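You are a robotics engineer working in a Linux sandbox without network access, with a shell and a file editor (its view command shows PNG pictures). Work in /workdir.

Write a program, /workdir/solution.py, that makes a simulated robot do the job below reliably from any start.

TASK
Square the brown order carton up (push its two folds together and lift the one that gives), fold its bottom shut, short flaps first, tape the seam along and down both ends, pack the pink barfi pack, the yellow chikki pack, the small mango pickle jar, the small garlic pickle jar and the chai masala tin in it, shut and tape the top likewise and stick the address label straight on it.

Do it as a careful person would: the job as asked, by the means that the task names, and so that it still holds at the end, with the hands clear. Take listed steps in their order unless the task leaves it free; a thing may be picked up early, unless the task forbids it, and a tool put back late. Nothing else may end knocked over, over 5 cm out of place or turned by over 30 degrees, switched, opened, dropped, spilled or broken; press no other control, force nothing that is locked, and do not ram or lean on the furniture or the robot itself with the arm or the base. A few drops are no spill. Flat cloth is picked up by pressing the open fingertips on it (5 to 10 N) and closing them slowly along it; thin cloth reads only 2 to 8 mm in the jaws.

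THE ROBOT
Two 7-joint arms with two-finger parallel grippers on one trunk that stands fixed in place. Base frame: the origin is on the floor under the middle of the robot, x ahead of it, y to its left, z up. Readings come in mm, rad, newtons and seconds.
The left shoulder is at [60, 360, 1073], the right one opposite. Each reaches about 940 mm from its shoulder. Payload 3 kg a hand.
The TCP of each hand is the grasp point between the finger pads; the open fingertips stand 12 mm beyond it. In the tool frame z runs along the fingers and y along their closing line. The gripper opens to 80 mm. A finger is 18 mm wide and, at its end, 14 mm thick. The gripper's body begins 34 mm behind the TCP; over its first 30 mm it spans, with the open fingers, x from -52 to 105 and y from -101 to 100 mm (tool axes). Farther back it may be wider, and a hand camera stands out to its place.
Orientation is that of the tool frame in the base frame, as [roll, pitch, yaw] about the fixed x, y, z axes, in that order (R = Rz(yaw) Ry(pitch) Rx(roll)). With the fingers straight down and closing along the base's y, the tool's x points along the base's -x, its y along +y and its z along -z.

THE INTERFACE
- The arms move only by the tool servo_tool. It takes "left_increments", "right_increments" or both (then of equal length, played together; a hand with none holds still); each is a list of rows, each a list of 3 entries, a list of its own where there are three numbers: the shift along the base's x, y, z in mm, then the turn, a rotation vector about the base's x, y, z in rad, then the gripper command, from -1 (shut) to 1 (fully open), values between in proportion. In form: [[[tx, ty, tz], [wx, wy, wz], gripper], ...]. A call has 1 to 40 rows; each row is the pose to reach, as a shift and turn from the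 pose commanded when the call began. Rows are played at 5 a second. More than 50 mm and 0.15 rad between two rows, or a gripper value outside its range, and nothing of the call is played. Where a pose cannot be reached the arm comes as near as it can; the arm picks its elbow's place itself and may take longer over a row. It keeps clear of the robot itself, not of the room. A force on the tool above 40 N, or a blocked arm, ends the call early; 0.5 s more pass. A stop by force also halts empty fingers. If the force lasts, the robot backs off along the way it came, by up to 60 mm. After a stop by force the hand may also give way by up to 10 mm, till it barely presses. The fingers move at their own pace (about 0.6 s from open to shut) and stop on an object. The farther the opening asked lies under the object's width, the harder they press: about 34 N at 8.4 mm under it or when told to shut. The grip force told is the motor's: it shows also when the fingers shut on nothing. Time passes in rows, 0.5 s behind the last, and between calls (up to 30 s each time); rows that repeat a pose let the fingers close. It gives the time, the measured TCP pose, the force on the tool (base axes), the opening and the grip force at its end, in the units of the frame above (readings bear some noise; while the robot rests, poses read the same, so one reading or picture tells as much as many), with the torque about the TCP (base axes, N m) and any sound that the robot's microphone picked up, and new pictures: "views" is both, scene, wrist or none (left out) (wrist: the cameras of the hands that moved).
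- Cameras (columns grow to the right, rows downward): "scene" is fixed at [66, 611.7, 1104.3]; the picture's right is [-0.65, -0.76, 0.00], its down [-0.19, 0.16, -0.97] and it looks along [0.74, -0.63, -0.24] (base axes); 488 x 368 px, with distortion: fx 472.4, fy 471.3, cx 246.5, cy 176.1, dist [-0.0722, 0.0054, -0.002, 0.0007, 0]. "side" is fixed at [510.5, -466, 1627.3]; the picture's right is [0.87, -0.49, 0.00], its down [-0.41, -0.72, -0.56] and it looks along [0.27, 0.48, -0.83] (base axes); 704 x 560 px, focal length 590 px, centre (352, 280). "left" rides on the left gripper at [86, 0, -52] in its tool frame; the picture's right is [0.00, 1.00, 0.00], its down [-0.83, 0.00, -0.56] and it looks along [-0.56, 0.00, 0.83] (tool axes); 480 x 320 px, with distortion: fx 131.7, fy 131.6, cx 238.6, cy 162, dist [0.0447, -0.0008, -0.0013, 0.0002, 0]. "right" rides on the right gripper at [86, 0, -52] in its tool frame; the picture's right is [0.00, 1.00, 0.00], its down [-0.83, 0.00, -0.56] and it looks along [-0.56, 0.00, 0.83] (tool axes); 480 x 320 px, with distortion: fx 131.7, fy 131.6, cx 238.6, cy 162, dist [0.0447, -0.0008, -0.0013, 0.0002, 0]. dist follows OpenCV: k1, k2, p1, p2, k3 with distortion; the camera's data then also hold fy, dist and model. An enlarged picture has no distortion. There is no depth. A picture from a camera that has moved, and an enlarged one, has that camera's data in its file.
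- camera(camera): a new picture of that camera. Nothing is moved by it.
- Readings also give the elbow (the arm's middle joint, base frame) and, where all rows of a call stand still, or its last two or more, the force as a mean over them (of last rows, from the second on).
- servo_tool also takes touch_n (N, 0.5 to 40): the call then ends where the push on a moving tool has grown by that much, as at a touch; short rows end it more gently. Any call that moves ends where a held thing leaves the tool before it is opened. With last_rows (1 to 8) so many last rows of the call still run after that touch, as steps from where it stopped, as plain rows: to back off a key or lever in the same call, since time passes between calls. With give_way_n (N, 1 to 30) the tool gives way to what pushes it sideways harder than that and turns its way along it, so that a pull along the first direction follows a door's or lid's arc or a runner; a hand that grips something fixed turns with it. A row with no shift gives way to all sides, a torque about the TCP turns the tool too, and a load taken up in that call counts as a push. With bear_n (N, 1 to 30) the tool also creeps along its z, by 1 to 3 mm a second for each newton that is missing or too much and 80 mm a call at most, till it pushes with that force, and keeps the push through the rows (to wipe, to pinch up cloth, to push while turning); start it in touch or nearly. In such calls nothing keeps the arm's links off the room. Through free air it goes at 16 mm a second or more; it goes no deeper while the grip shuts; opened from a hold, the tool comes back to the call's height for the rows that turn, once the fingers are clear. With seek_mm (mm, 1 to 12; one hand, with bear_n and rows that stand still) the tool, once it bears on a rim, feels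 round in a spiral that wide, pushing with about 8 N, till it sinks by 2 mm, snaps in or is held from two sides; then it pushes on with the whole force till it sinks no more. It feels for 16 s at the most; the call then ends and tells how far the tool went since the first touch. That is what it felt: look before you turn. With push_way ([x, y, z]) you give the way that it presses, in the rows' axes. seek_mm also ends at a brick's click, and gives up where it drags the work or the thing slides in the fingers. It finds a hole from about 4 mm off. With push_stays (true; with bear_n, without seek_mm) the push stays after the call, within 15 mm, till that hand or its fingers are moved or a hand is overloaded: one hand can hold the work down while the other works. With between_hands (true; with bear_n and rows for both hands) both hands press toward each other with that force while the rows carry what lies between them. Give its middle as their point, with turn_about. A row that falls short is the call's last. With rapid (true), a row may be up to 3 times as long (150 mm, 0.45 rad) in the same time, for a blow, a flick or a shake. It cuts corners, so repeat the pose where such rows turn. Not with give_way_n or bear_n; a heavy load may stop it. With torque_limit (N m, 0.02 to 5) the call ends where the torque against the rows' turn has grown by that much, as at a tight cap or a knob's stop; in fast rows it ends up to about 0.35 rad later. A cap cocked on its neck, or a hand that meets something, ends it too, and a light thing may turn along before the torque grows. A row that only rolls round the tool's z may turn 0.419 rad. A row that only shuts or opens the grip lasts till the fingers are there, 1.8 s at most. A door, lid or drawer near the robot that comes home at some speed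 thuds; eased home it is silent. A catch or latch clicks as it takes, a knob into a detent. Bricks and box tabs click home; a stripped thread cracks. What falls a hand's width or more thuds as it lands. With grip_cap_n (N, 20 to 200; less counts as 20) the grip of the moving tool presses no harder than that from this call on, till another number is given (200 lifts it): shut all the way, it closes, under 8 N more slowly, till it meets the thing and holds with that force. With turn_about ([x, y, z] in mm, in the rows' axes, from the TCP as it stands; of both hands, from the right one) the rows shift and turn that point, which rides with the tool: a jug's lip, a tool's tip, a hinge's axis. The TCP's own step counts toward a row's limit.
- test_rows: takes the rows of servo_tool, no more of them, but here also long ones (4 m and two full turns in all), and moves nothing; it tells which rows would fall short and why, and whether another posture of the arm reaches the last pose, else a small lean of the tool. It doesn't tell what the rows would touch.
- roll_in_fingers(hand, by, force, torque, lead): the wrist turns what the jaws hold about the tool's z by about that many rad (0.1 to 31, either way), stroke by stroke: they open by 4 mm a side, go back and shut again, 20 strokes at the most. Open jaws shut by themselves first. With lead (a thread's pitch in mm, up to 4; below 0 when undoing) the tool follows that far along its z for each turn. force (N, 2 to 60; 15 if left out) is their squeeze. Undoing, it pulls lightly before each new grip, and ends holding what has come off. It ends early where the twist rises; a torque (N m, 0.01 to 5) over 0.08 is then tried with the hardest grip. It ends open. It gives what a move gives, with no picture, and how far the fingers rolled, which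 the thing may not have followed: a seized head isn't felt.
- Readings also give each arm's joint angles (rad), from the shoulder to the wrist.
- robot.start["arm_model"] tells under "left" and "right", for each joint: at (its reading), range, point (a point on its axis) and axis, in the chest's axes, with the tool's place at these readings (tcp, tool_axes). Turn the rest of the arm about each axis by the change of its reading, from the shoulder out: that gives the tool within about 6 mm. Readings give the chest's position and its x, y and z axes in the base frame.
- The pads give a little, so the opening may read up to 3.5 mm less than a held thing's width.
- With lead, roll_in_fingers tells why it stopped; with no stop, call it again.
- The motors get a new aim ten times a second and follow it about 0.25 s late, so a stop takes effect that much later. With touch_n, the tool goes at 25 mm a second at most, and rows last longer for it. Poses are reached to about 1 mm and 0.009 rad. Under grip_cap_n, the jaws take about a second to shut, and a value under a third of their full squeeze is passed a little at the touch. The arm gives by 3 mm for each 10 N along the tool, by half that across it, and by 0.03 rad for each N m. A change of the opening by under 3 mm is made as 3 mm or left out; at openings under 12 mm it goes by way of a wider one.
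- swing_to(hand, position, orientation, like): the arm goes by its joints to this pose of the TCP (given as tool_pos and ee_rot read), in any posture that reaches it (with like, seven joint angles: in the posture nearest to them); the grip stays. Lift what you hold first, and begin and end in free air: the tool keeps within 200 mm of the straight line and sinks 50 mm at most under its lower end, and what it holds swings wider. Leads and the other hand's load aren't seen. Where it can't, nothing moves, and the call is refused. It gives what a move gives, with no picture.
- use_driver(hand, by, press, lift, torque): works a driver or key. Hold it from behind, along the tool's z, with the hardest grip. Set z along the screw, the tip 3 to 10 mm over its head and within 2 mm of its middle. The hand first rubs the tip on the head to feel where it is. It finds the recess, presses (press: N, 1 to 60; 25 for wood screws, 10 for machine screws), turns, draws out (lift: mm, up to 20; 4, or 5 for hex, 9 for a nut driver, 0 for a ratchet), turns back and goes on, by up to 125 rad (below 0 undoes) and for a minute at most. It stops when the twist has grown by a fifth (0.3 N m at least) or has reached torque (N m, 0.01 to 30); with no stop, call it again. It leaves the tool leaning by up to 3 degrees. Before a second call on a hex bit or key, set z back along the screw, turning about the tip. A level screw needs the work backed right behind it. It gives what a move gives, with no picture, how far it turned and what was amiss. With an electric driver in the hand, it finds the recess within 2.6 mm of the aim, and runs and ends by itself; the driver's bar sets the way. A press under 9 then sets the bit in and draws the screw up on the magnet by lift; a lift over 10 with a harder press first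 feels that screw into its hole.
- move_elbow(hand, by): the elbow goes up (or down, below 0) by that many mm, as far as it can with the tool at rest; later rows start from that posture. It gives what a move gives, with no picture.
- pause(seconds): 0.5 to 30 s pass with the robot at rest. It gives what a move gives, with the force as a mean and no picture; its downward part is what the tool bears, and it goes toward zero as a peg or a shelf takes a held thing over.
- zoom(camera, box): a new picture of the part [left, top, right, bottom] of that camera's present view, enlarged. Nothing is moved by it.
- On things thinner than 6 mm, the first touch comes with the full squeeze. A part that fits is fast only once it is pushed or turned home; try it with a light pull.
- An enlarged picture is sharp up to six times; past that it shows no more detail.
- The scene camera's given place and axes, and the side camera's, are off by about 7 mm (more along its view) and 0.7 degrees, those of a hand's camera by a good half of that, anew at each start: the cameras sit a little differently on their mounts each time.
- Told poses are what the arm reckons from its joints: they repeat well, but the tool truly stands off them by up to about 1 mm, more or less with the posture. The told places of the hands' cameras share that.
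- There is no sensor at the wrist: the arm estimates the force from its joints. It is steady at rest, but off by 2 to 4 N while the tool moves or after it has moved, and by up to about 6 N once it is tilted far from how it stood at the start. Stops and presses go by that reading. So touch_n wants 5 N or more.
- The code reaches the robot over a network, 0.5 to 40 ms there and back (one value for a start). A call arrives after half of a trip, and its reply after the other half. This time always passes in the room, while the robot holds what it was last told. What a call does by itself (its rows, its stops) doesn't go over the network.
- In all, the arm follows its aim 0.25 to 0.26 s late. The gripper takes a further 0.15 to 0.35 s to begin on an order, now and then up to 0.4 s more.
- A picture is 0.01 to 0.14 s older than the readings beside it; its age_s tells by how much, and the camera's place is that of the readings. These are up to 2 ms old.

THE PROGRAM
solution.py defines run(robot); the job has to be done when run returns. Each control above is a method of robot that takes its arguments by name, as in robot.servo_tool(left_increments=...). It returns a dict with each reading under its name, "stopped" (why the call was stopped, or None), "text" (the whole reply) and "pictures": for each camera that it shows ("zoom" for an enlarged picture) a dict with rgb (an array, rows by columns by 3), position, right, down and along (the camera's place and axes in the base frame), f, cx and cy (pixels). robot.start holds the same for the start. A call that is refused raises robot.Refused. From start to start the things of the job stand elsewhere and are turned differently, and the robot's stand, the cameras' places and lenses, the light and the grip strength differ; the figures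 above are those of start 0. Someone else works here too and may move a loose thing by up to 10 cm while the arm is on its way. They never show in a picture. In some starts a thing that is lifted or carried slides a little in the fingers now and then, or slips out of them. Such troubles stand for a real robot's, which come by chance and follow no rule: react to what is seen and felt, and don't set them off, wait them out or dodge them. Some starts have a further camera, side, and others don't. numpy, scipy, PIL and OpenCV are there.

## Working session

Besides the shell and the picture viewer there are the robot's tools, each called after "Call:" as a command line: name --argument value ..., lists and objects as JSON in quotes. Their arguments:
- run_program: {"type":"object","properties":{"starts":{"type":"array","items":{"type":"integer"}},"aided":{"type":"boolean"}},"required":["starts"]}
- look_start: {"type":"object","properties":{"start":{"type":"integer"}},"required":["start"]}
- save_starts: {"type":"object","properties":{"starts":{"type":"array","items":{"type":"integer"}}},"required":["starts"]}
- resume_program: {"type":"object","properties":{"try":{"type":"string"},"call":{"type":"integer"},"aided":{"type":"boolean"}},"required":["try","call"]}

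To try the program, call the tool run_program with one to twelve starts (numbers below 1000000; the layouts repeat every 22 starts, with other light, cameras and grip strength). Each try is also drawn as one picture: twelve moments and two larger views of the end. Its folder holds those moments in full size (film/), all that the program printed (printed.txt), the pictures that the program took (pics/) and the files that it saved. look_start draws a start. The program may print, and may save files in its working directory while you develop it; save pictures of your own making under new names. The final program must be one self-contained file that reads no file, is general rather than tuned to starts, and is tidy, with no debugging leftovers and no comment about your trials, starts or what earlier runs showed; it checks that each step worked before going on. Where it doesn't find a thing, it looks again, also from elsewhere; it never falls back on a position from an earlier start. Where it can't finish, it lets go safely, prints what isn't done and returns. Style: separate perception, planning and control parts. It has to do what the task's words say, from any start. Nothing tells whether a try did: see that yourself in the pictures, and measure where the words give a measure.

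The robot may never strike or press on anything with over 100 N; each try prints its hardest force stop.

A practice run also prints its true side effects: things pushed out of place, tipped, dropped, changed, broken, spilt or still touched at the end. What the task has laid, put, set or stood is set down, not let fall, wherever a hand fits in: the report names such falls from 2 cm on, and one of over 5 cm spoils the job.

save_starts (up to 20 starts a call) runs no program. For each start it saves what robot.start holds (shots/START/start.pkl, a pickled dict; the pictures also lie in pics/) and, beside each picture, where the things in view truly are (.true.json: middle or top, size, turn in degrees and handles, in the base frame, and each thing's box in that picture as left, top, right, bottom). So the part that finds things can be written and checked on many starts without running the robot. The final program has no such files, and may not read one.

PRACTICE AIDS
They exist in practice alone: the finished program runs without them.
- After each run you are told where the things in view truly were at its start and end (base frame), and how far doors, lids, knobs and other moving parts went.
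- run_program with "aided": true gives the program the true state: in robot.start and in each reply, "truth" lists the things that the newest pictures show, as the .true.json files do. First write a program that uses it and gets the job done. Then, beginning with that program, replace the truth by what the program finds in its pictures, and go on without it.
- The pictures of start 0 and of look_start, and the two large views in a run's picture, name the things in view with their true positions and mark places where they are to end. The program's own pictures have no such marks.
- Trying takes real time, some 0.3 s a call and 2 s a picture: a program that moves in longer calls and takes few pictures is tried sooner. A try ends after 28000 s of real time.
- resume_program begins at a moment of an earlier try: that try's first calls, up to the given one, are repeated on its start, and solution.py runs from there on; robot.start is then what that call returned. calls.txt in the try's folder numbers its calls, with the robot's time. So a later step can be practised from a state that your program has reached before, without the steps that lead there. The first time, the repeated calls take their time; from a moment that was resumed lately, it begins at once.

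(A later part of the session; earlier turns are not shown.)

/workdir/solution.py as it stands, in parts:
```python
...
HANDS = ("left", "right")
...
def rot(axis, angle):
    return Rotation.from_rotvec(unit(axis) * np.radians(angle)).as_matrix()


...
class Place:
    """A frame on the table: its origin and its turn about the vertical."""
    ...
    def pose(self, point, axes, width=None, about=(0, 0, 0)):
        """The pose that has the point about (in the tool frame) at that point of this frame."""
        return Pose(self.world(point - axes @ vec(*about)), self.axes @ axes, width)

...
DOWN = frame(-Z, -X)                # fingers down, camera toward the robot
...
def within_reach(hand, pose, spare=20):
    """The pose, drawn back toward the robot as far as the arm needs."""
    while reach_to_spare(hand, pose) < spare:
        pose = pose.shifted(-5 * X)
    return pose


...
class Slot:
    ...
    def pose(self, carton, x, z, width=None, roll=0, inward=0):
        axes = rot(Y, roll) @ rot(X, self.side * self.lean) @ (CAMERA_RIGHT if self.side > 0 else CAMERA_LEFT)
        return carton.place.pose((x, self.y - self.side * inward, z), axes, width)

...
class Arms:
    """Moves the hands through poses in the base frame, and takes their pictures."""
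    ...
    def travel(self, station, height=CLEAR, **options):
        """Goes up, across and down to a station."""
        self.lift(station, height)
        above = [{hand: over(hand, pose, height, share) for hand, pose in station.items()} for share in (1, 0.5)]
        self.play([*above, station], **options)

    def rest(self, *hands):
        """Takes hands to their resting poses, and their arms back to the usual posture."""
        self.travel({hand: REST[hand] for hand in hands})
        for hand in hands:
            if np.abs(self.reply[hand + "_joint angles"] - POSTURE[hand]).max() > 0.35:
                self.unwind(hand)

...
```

View /tmp/a.png

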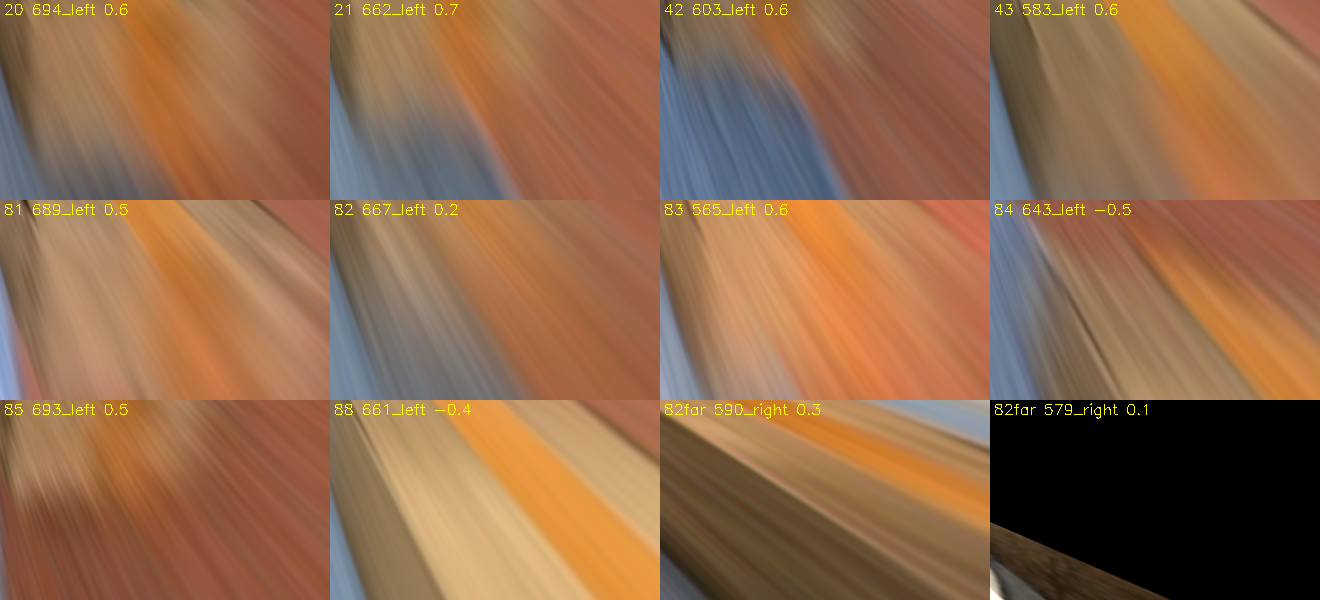

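View /tmp/b.png

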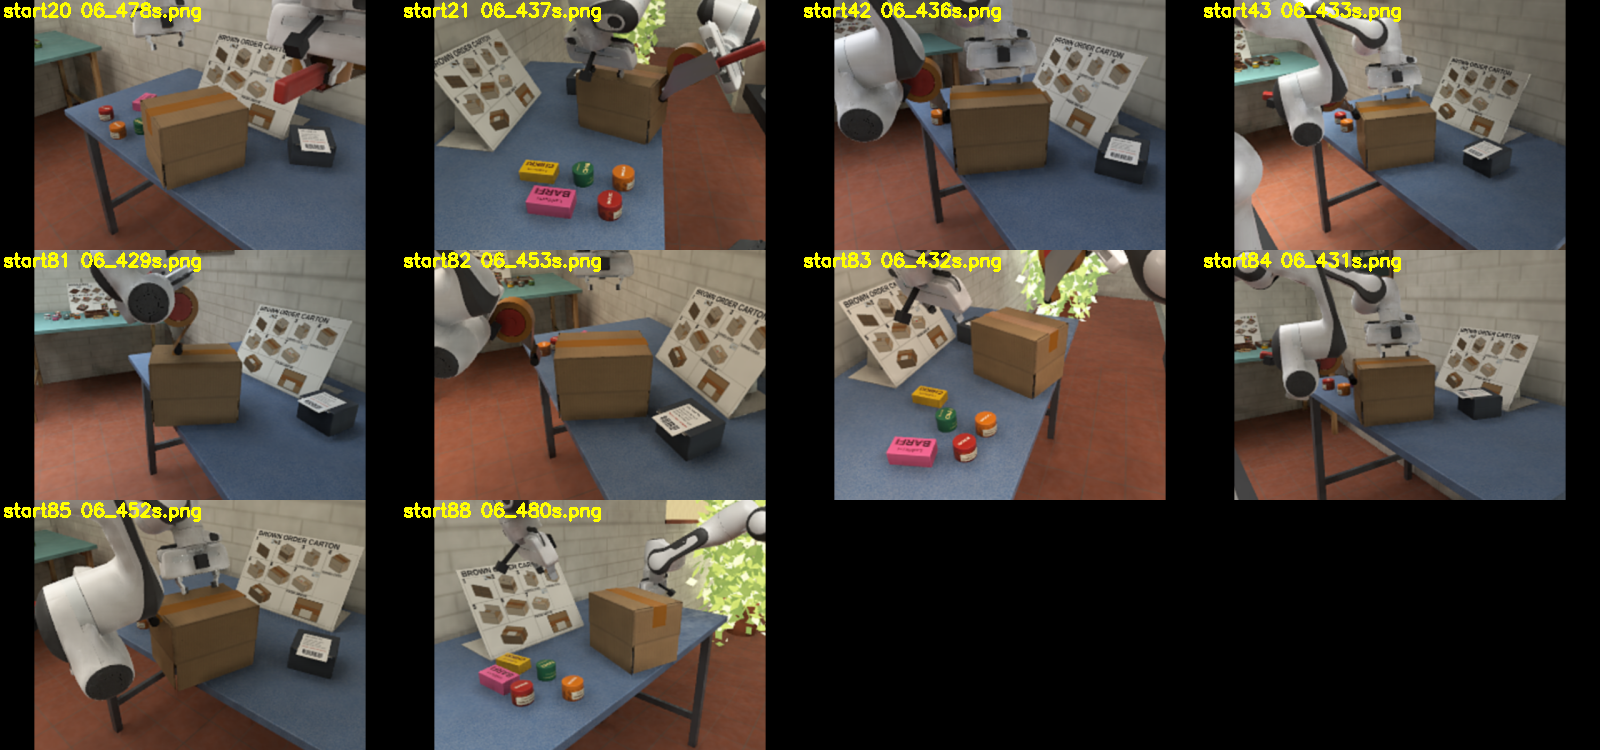

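```bash
cd /workdir; cp dev/final_124.py solution.py; cat >> solution.py <<'E'


def run(robot):
    arms = Arms(robot)
    for hand in HANDS:
        arms.aim[hand] = arms.pose(hand)
    place = Place(662, -54, -24)
    near = place.pose((-150, 0, 175), rot(Y, -10) @ DOWN)
    arms.travel({"left": near}, hold=2)
    robot.camera(camera="left")
    arms.rest("left")
    far = within_reach("right", place.pose((150, 0, 215), rot(Z, 180) @ DOWN), 5)
    arms.travel({"right": far}, hold=2)
    robot.camera(camera="right")
E
for s in 42 43 81 82; do tail -1 runs/124_start$s/calls.txt; done
```

```text
609 1343.0 s swing_to
589 1310.6 s swing_to
638 1395.9 s swing_to
617 1372.6 s swing_to
```

Call:
resume_program --try "124_start82" --call 617

```text
start 82: the program ran to its end; ended at 1384 s after 6 calls; force stops 0; side effects: none; picture: runs/125_start82/film.png
truly, at the start (base frame, mm): brown order carton middle [673.0, 57.0, 742.0], turned -73.0 degrees; pink barfi pack middle [772.0, 389.0, 758.0], turned 25.0 degrees; brown order carton inside top [630.0, 44.0, 828.0], turned -73.0 degrees; yellow chikki pack middle [855.0, 193.0, 755.0], turned -18.0 degrees; small mango pickle jar middle [607.0, 256.0, 761.0], turned -101.0 degrees; small garlic pickle jar middle [658.0, 376.0, 761.0], turned -59.0 degrees; chai masala tin middle [702.0, 258.0, 761.0], turned -53.0 degrees; address label middle [763.0, -310.0, 815.0], turned -87.0 degrees; brown order carton back bottom flap middle [633.0, -133.0, 752.0], turned to 0.0 degrees (shut 90.0, open 0.0); brown order carton right bottom flap middle [647.0, -166.0, 745.0], turned to -0.0 degrees (shut 90.0, open 0.0); brown order carton back wall middle [723.0, -106.0, 752.0], turned to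 178.0 degrees (shut 90.0, open 0.0); brown order carton right wall middle [733.0, -140.0, 745.0], turned to 2.0 degrees (shut 90.0, open 0.0); label feeder middle [789.0, -309.0, 777.0], turned -87.0 degrees; brown order carton back top flap middle [812.0, -78.0, 752.0], turned to 0.0 degrees (shut 90.0, open 0.0); brown order carton front bottom flap middle [583.0, 29.0, 742.0], turned to 0.0 degrees (shut 90.0, open 0.0); brown order carton left bottom flap middle [576.0, 64.0, 749.0], turned to 0.0 degrees (shut 90.0, open 0.0)
truly, at the end (base frame, mm): brown order carton middle [632.0, -128.0, 792.0], turned 159.0 degrees; pink barfi pack middle [756.0, -55.0, 765.0], turned -113.0 degrees; brown order carton inside top [663.0, -47.0, 748.0], turned 159.0 degrees; yellow chikki pack middle [672.0, -21.0, 758.0], turned -111.0 degrees; small mango pickle jar middle [643.0, -93.0, 765.0], turned 150.0 degrees; small garlic pickle jar middle [587.0, 14.0, 769.0], turned -174.0 degrees; chai masala tin middle [567.0, -41.0, 768.0], turned 17.0 degrees; address label middle [647.0, -86.0, 845.0], turned -111.0 degrees; brown order carton left top flap middle [736.0, -75.0, 839.0], turned to 89.9 degrees (shut 90.0, open 0.0); brown order carton left wall middle [776.0, -91.0, 792.0], turned to 89.8 degrees (shut 90.0, open 0.0); brown order carton front top flap middle [647.0, -88.0, 843.0], turned to 90.1 degrees (shut 90.0, open 0.0); brown order carton back top flap middle [678.0, -6.0, 843.0], turned to 90.1 degrees (shut 90.0, open 0.0); brown order carton left bottom flap middle [736.0, -75.0, 745.0], turned to 89.7 degrees (shut 90.0, open 0.0); brown order carton back wall middle [693.0, 34.0, 792.0], turned to 90.2 degrees (shut 90.0, open 0.0); brown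 order carton right top flap middle [589.0, -19.0, 839.0], turned to 89.9 degrees (shut 90.0, open 0.0); brown order carton front bottom flap middle [647.0, -88.0, 742.0], turned to 90.0 degrees (shut 90.0, open 0.0)
truly, parts that move: brown order carton back bottom flap turns from 90 (shut) to 0 (open) degrees: 0 at the start, -0.1 to 90.3 on the way, 90 at the end; brown order carton right bottom flap turns from 90 (shut) to 0 (open) degrees: -0 at the start, -0 to 115.9 on the way, 89.7 at the end; brown order carton back wall turns from 90 (shut) to 0 (open) degrees: 178 at the start, 47.3 to 178 on the way, 90.2 at the end; brown order carton right wall turns from 90 (shut) to 0 (open) degrees: 2 at the start, 2 to 132.7 on the way, 89.8 at the end; brown order carton back top flap turns from 90 (shut) to 0 (open) degrees: 0 at the start, -1 to 90.3 on the way, 90.1 at the end; brown order carton front bottom flap turns from 90 (shut) to 0 (open) degrees: 0 at the start, -0.3 to 90.3 on the way, 90 at the end; brown order carton left bottom flap turns from 90 (shut) to 0 (open) degrees: 0 at the start, -0.2 to 115.8 on the way, 89.7 at the end; brown order carton left wall turns from 90 (shut) to 0 (open) degrees: 2 at the start, 2 to 132.7 on the way, 89.8 at the end
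```

Call:
resume_program --try "124_start42" --call 609

```text
start 42: the program ran to its end; ended at 1354 s after 6 calls; force stops 0; side effects: none; picture: runs/126_start42/film.png
truly, at the start (base frame, mm): brown order carton middle [698.0, 24.0, 742.0], turned -90.0 degrees; pink barfi pack middle [791.0, 351.0, 758.0], turned 21.0 degrees; brown order carton inside top [653.0, 24.0, 828.0], turned -90.0 degrees; yellow chikki pack middle [848.0, 227.0, 755.0], turned 10.0 degrees; small mango pickle jar middle [591.0, 228.0, 761.0], turned -91.0 degrees; small garlic pickle jar middle [628.0, 372.0, 761.0], turned -64.0 degrees; chai masala tin middle [664.0, 194.0, 761.0], turned -83.0 degrees; address label middle [901.0, -311.0, 815.0], turned -56.0 degrees; brown order carton back bottom flap middle [605.0, -146.0, 752.0], turned to 0.0 degrees (shut 90.0, open 0.0); brown order carton right bottom flap middle [610.0, -181.0, 745.0], turned to -0.0 degrees (shut 90.0, open 0.0); brown order carton back wall middle [699.0, -145.0, 752.0], turned to 178.0 degrees (shut 90.0, open 0.0); brown order carton right wall middle [699.0, -181.0, 745.0], turned to 2.0 degrees (shut 90.0, open 0.0); brown order carton back top flap middle [793.0, -145.0, 752.0], turned to 0.0 degrees (shut 90.0, open 0.0); brown order carton right top flap middle [789.0, -180.0, 745.0], turned to -0.0 degrees (shut 90.0, open 0.0); brown order carton front bottom flap middle [604.0, 24.0, 742.0], turned to 0.0 degrees (shut 90.0, open 0.0); brown order carton left bottom flap middle [608.0, 59.0, 749.0], turned to 0.0 degrees (shut 90.0, open 0.0)
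truly, at the end (base frame, mm): brown order carton middle [625.0, -136.0, 792.0], turned 155.0 degrees; pink barfi pack middle [755.0, -69.0, 765.0], turned -115.0 degrees; brown order carton inside top [661.0, -57.0, 748.0], turned 155.0 degrees; yellow chikki pack middle [673.0, -31.0, 758.0], turned -115.0 degrees; small mango pickle jar middle [641.0, -101.0, 765.0], turned 153.0 degrees; small garlic pickle jar middle [591.0, 11.0, 769.0], turned -178.0 degrees; chai masala tin middle [567.0, -46.0, 768.0], turned -15.0 degrees; address label middle [644.0, -96.0, 845.0], turned -115.0 degrees; brown order carton left top flap middle [732.0, -91.0, 839.0], turned to 89.9 degrees (shut 90.0, open 0.0); brown order carton left wall middle [772.0, -109.0, 792.0], turned to 89.8 degrees (shut 90.0, open 0.0); brown order carton back top flap middle [679.0, -18.0, 843.0], turned to 90.1 degrees (shut 90.0, open 0.0); brown order carton front top flap middle [643.0, -97.0, 843.0], turned to 90.1 degrees (shut 90.0, open 0.0); brown order carton left bottom flap middle [732.0, -91.0, 745.0], turned to 89.7 degrees (shut 90.0, open 0.0); brown order carton back wall middle [698.0, 22.0, 792.0], turned to 90.2 degrees (shut 90.0, open 0.0); brown order carton right top flap middle [590.0, -24.0, 839.0], turned to 89.9 degrees (shut 90.0, open 0.0); brown order carton back bottom flap middle [679.0, -18.0, 742.0], turned to 90.0 degrees (shut 90.0, open 0.0)
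truly, parts that move: brown order carton back bottom flap turns from 90 (shut) to 0 (open) degrees: 0 at the start, -0.1 to 90.3 on the way, 90 at the end; brown order carton right bottom flap turns from 90 (shut) to 0 (open) degrees: -0 at the start, -0 to 115.8 on the way, 89.7 at the end; brown order carton back wall turns from 90 (shut) to 0 (open) degrees: 178 at the start, 47.6 to 178 on the way, 90.2 at the end; brown order carton right wall turns from 90 (shut) to 0 (open) degrees: 2 at the start, 2 to 132.4 on the way, 89.8 at the end; brown order carton back top flap turns from 90 (shut) to 0 (open) degrees: 0 at the start, 0 to 90.3 on the way, 90.1 at the end; brown order carton right top flap turns from 90 (shut) to 0 (open) degrees: -0 at the start, -1.5 to 115.1 on the way, 89.9 at the end; brown order carton front bottom flap turns from 90 (shut) to 0 (open) degrees: 0 at the start, -0.1 to 90.3 on the way, 90 at the end; brown order carton left bottom flap turns from 90 (shut) to 0 (open) degrees: 0 at the start, 0 to 116.2 on the way, 89.7 at the end
```

Call:
resume_program --try "124_start43" --call 589

```text
start 43: the program ran to its end; ended at 1322 s after 6 calls; force stops 0; side effects: none; picture: runs/127_start43/film.png
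truly, at the start (base frame, mm): brown order carton middle [725.0, 55.0, 742.0], turned -90.0 degrees; pink barfi pack middle [790.0, 340.0, 758.0], turned 0.0 degrees; brown order carton inside top [680.0, 55.0, 828.0], turned -90.0 degrees; yellow chikki pack middle [855.0, 240.0, 755.0], turned 0.0 degrees; small mango pickle jar middle [640.0, 240.0, 761.0], turned -90.0 degrees; small garlic pickle jar middle [660.0, 335.0, 761.0], turned -90.0 degrees; chai masala tin middle [740.0, 240.0, 761.0], turned -90.0 degrees; address label middle [835.0, -325.0, 815.0], turned -90.0 degrees; brown order carton right bottom flap middle [635.0, -150.0, 745.0], turned to -0.0 degrees (shut 90.0, open 0.0); brown order carton back bottom flap middle [631.0, -115.0, 752.0], turned to 0.0 degrees (shut 90.0, open 0.0); brown order carton right wall middle [725.0, -150.0, 745.0], turned to 2.0 degrees (shut 90.0, open 0.0); brown order carton back wall middle [725.0, -115.0, 752.0], turned to 178.0 degrees (shut 90.0, open 0.0); brown order carton right top flap middle [815.0, -150.0, 745.0], turned to -0.0 degrees (shut 90.0, open 0.0); brown order carton back top flap middle [819.0, -115.0, 752.0], turned to 0.0 degrees (shut 90.0, open 0.0); brown order carton front bottom flap middle [631.0, 55.0, 742.0], turned to 0.0 degrees (shut 90.0, open 0.0); label feeder middle [861.0, -325.0, 777.0], turned -90.0 degrees
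truly, at the end (base frame, mm): brown order carton middle [627.0, -134.0, 792.0], turned 155.0 degrees; pink barfi pack middle [759.0, -68.0, 765.0], turned -115.0 degrees; brown order carton inside top [664.0, -55.0, 748.0], turned 155.0 degrees; yellow chikki pack middle [677.0, -30.0, 758.0], turned -115.0 degrees; small mango pickle jar middle [643.0, -99.0, 765.0], turned 155.0 degrees; small garlic pickle jar middle [592.0, 9.0, 769.0], turned 164.0 degrees; chai masala tin middle [569.0, -43.0, 768.0], turned -23.0 degrees; address label middle [641.0, -92.0, 845.0], turned -115.0 degrees; brown order carton left top flap middle [735.0, -89.0, 839.0], turned to 89.9 degrees (shut 90.0, open 0.0); brown order carton left wall middle [774.0, -107.0, 792.0], turned to 89.8 degrees (shut 90.0, open 0.0); brown order carton back top flap middle [682.0, -15.0, 843.0], turned to 90.1 degrees (shut 90.0, open 0.0); brown order carton front top flap middle [646.0, -95.0, 843.0], turned to 90.2 degrees (shut 90.0, open 0.0); brown order carton left bottom flap middle [735.0, -89.0, 745.0], turned to 89.7 degrees (shut 90.0, open 0.0); brown order carton back wall middle [701.0, 24.0, 792.0], turned to 90.2 degrees (shut 90.0, open 0.0); brown order carton right top flap middle [593.0, -22.0, 839.0], turned to 89.9 degrees (shut 90.0, open 0.0); brown order carton back bottom flap middle [682.0, -15.0, 742.0], turned to 90.0 degrees (shut 90.0, open 0.0)
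truly, parts that move: brown order carton right bottom flap turns from 90 (shut) to 0 (open) degrees: -0 at the start, -0 to 115.3 on the way, 89.7 at the end; brown order carton back bottom flap turns from 90 (shut) to 0 (open) degrees: 0 at the start, -0.2 to 90.3 on the way, 90 at the end; brown order carton right wall turns from 90 (shut) to 0 (open) degrees: 2 at the start, 2 to 132.6 on the way, 89.8 at the end; brown order carton back wall turns from 90 (shut) to 0 (open) degrees: 178 at the start, 47.4 to 178 on the way, 90.2 at the end; brown order carton right top flap turns from 90 (shut) to 0 (open) degrees: -0 at the start, -0.6 to 114.8 on the way, 89.9 at the end; brown order carton back top flap turns from 90 (shut) to 0 (open) degrees: 0 at the start, -0.4 to 90.3 on the way, 90.1 at the end; brown order carton front bottom flap turns from 90 (shut) to 0 (open) degrees: 0 at the start, -0.6 to 90.3 on the way, 90 at the end; brown order carton left bottom flap turns from 90 (shut) to 0 (open) degrees: 0 at the start, 0 to 115.3 on the way, 89.7 at the end
```

Call:
resume_program --try "124_start81" --call 638

```text
start 81: the program ran to its end; ended at 1407 s after 6 calls; force stops 0; side effects: none; picture: runs/128_start81/film.png
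truly, at the start (base frame, mm): brown order carton middle [676.0, 76.0, 742.0], turned -83.0 degrees; pink barfi pack middle [895.0, 333.0, 758.0], turned 31.0 degrees; brown order carton inside top [632.0, 70.0, 828.0], turned -83.0 degrees; yellow chikki pack middle [888.0, 210.0, 755.0], turned -22.0 degrees; small mango pickle jar middle [697.0, 245.0, 761.0], turned -86.0 degrees; small garlic pickle jar middle [769.0, 398.0, 761.0], turned -120.0 degrees; chai masala tin middle [787.0, 261.0, 761.0], turned -90.0 degrees; address label middle [958.0, -291.0, 815.0], turned -88.0 degrees; brown order carton back bottom flap middle [605.0, -105.0, 752.0], turned to 0.0 degrees (shut 90.0, open 0.0); brown order carton right bottom flap middle [613.0, -139.0, 745.0], turned to -0.0 degrees (shut 90.0, open 0.0); brown order carton front bottom flap middle [583.0, 64.0, 742.0], turned to 0.0 degrees (shut 90.0, open 0.0); brown order carton left bottom flap middle [582.0, 99.0, 749.0], turned to 0.0 degrees (shut 90.0, open 0.0); brown order carton back wall middle [698.0, -93.0, 752.0], turned to 178.0 degrees (shut 90.0, open 0.0); brown order carton right wall middle [702.0, -128.0, 745.0], turned to 2.0 degrees (shut 90.0, open 0.0); brown order carton left wall middle [672.0, 111.0, 749.0], turned to 2.0 degrees (shut 90.0, open 0.0); brown order carton back top flap middle [791.0, -81.0, 752.0], turned to 0.0 degrees (shut 90.0, open 0.0)
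truly, at the end (base frame, mm): brown order carton middle [627.0, -136.0, 792.0], turned 156.0 degrees; pink barfi pack middle [756.0, -68.0, 765.0], turned -115.0 degrees; brown order carton inside top [662.0, -57.0, 748.0], turned 156.0 degrees; yellow chikki pack middle [673.0, -30.0, 758.0], turned -114.0 degrees; small mango pickle jar middle [641.0, -101.0, 765.0], turned 165.0 degrees; small garlic pickle jar middle [590.0, 7.0, 769.0], turned 129.0 degrees; chai masala tin middle [567.0, -46.0, 768.0], turned -24.0 degrees; address label middle [649.0, -97.0, 845.0], turned -114.0 degrees; brown order carton left top flap middle [734.0, -89.0, 839.0], turned to 89.9 degrees (shut 90.0, open 0.0); brown order carton left wall middle [773.0, -107.0, 792.0], turned to 89.7 degrees (shut 90.0, open 0.0); brown order carton front top flap middle [644.0, -96.0, 843.0], turned to 90.1 degrees (shut 90.0, open 0.0); brown order carton back top flap middle [680.0, -17.0, 843.0], turned to 90.1 degrees (shut 90.0, open 0.0); brown order carton left bottom flap middle [734.0, -89.0, 745.0], turned to 89.7 degrees (shut 90.0, open 0.0); brown order carton back wall middle [698.0, 23.0, 792.0], turned to 90.3 degrees (shut 90.0, open 0.0); brown order carton right top flap middle [590.0, -24.0, 839.0], turned to 89.9 degrees (shut 90.0, open 0.0); brown order carton front bottom flap middle [644.0, -96.0, 742.0], turned to 90.0 degrees (shut 90.0, open 0.0)
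truly, parts that move: brown order carton back bottom flap turns from 90 (shut) to 0 (open) degrees: 0 at the start, -0.1 to 90.3 on the way, 90 at the end; brown order carton right bottom flap turns from 90 (shut) to 0 (open) degrees: -0 at the start, -0 to 115.2 on the way, 89.7 at the end; brown order carton front bottom flap turns from 90 (shut) to 0 (open) degrees: 0 at the start, -0.2 to 90.3 on the way, 90 at the end; brown order carton left bottom flap turns from 90 (shut) to 0 (open) degrees: 0 at the start, 0 to 116 on the way, 89.7 at the end; brown order carton back wall turns from 90 (shut) to 0 (open) degrees: 178 at the start, 47.8 to 178 on the way, 90.3 at the end; brown order carton right wall turns from 90 (shut) to 0 (open) degrees: 2 at the start, 2 to 132.2 on the way, 89.7 at the end; brown order carton left wall turns from 90 (shut) to 0 (open) degrees: 2 at the start, 2 to 132.2 on the way, 89.7 at the end; brown order carton back top flap turns from 90 (shut) to 0 (open) degrees: 0 at the start, -0.3 to 90.3 on the way, 90.1 at the end
```

```bash
cd /workdir; cp dev/final_124.py solution.py; md5sum solution.py runs/124_start20/solution.py; python3 - <<'E'
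import glob,cv2,numpy as np
ims=[]
for h in ('left','right'):
    r=[]
    for d in sorted(glob.glob('/workdir/runs/12[5-8]_*')):
        f=sorted(glob.glob(d+f'/pics/*_{h}.png'))[-1]; im=cv2.imread(f)[20:240,120:360]
        im=cv2.resize(im,(400,366),interpolation=cv2.INTER_CUBIC); cv2.putText(im,d.split('_')[1]+(' near' if h=='left' else ' far'),(3,16),0,.6,(0,255,255),2); r.append(im)
    ims.append(np.hstack(r))
cv2.imwrite('/tmp/a.png',np.vstack(ims))
E
for s in 20 21 81 82 84 88; do echo == $s; cat runs/124_start$s/printed.txt; done
```

```text
926c5c4793ee0f60e0c0e5bece4256f5  solution.py
926c5c4793ee0f60e0c0e5bece4256f5  runs/124_start20/solution.py
== 20
Trouble in trying to pack the goods: the garlic pickle jar has been moved
Trouble in trying to pack the goods: stopped in row 3 (left hand): the held thing left the tool; the commanded pose is now the measured one
== 21
Trouble in trying to pack the goods: stopped in row 6 (left hand): the held thing left the tool; the commanded pose is now the measured one
== 81
Trouble in trying to pack the goods: stopped in row 3 (left hand): the held thing left the tool; the commanded pose is now the measured one
== 82
Trouble in trying to pack the goods: stopped in row 3 (left hand): the held thing left the tool; the commanded pose is now the measured one
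== 84
Trouble in trying to tape the bottom: stopped in row 17 (right hand): the held thing left the tool; the commanded pose is now the measured one
== 88
Trouble in trying to pack the goods: the chikki pack has been moved
Trouble in trying to tape the top: stopped in row 5 (right hand): the held thing left the tool; the commanded pose is now the measured one
```

View /tmp/a.png

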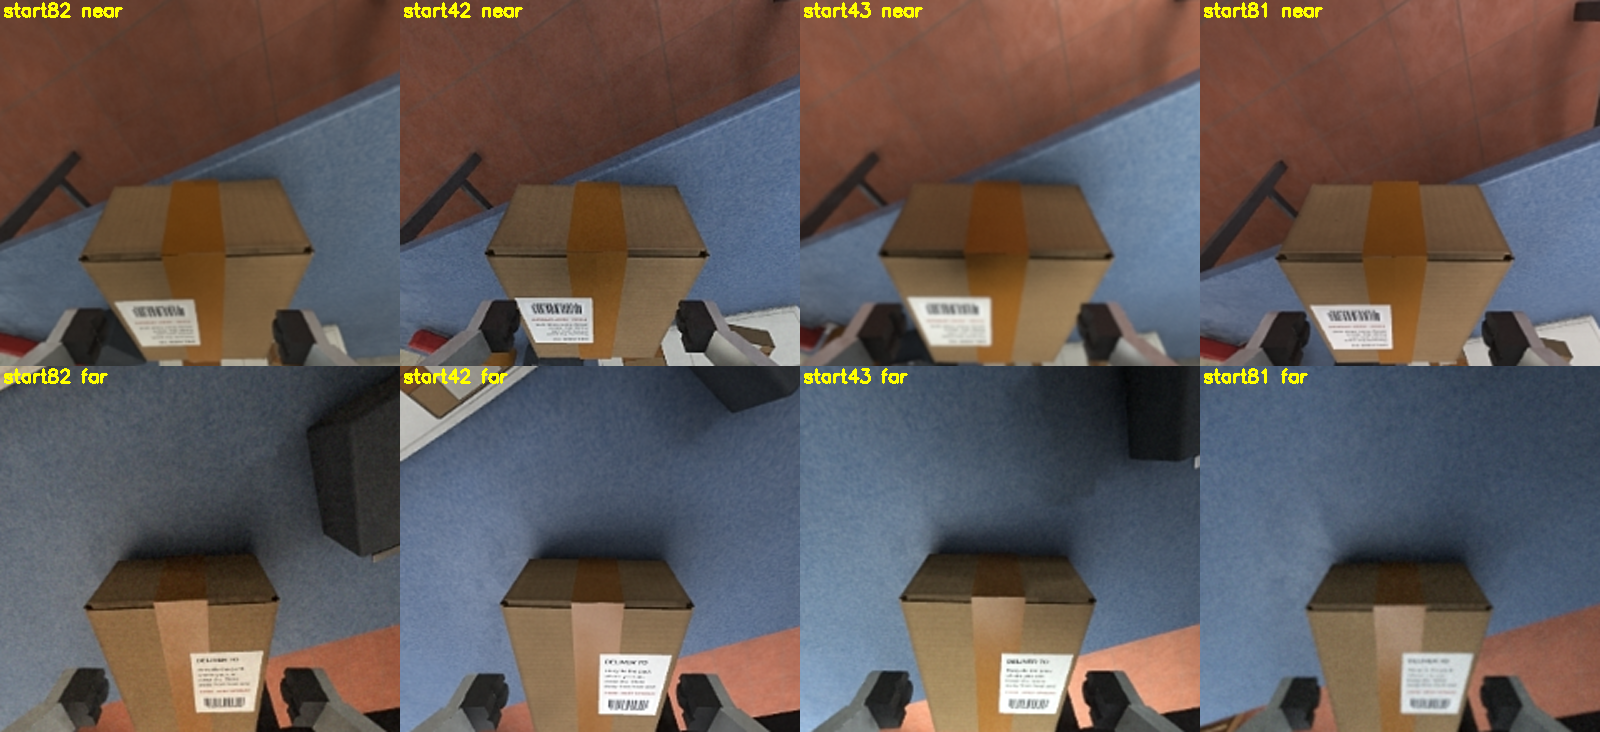

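```bash
cd /workdir; python3 - <<'E'
import glob,cv2,numpy as np,re
rows=[]
for s in (20,21,81,82,84,88):
    d=f'runs/124_start{s}'; L=[l.split() for l in open(d+'/calls.txt') if l[0].isdigit()]
    ps=[i for i,l in enumerate(L) if l[3]=='pause' and float(l[1])-float(L[i-1][1])<3]
    i=ps[-1]; t=float(L[i][1])
    cams=[k for k,l in enumerate(L) if l[3]=='camera']; n0=sum(k<i for k in cams)
    fs=sorted(f for f in glob.glob(d+'/pics/*.png') if '/000_' not in f)
    print(s,[L[p][1] for p in ps],len(fs),len(cams))
    pick=[n0-1,n0+2,n0+3] if s<84 else [n0-1,n0+2,n0+3]
    r=[]
    for k in pick:
        im=cv2.imread(fs[k])[:240,40:440].copy(); cv2.putText(im,f'{s} {fs[k].split("/")[-1][:-4]} t={L[cams[k]][1]} slip {t}',(3,14),0,.5,(0,255,255),1); r.append(im)
    rows.append(np.hstack(r))
cv2.imwrite('/tmp/a.png',np.vstack(rows))
E
```

```text
20 ['636.3', '814.9'] 112 112
21 ['762.1'] 105 105
81 ['862.5'] 109 109
82 ['834.2'] 107 107
84 ['458.6'] 98 98
88 ['760.4', '1083.5'] 112 112
```

View /tmp/a.png

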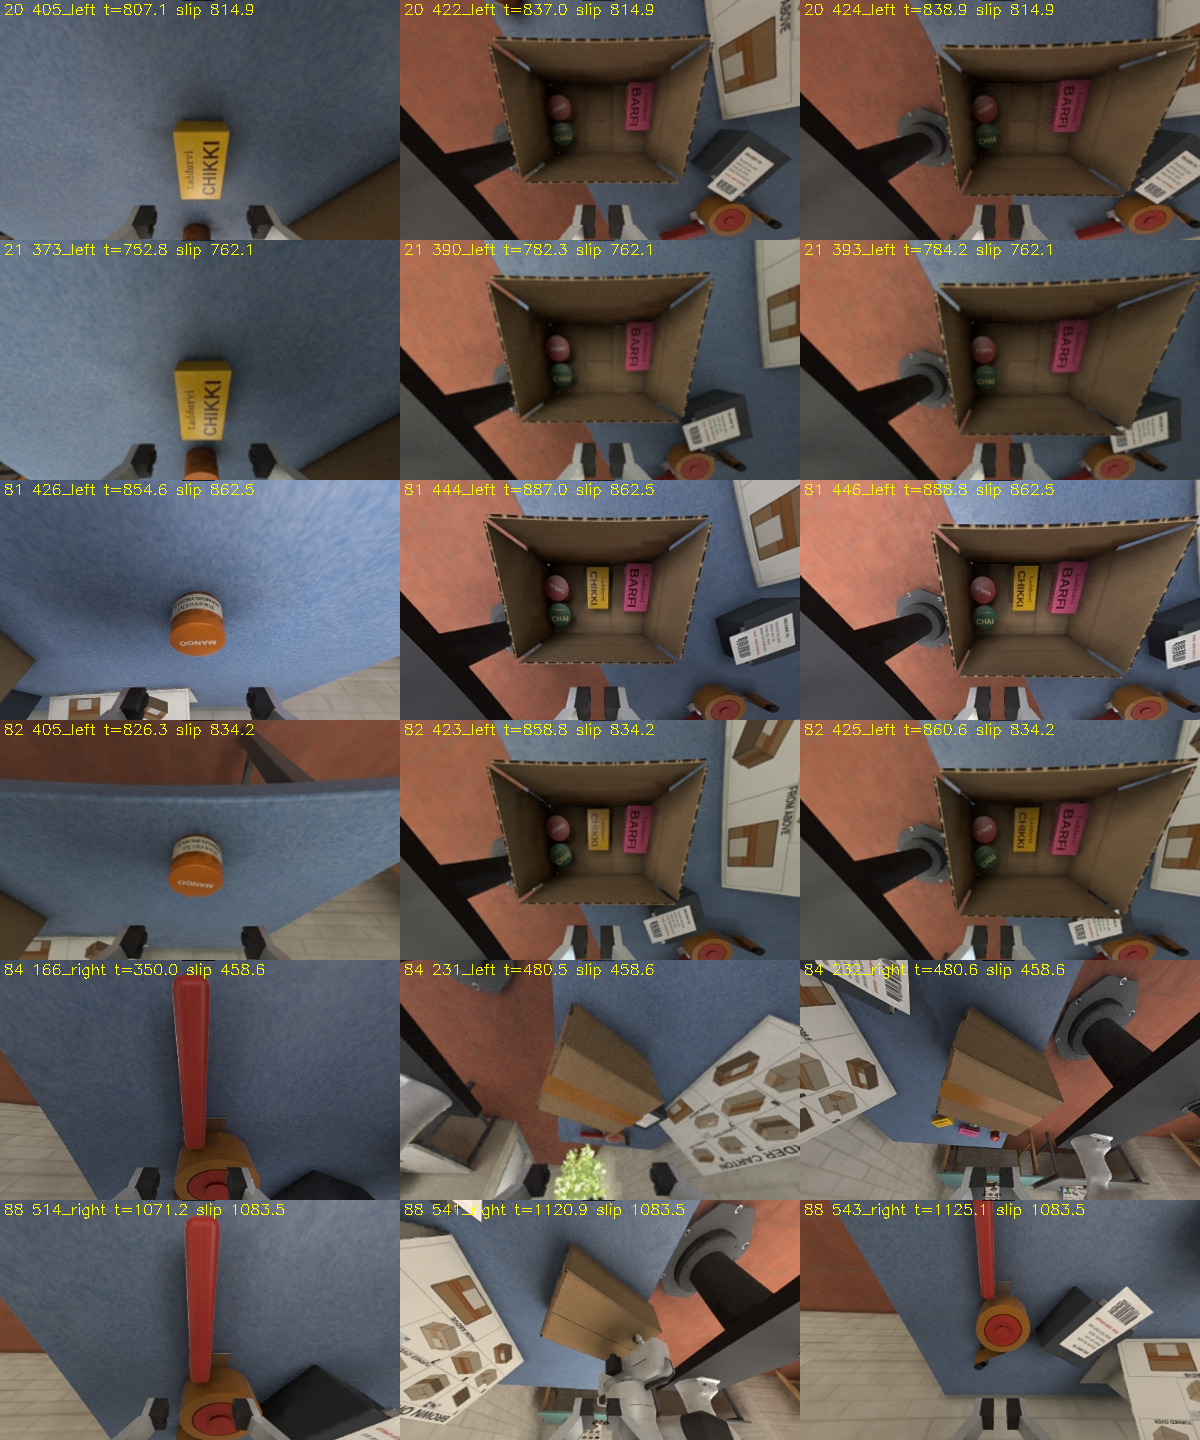

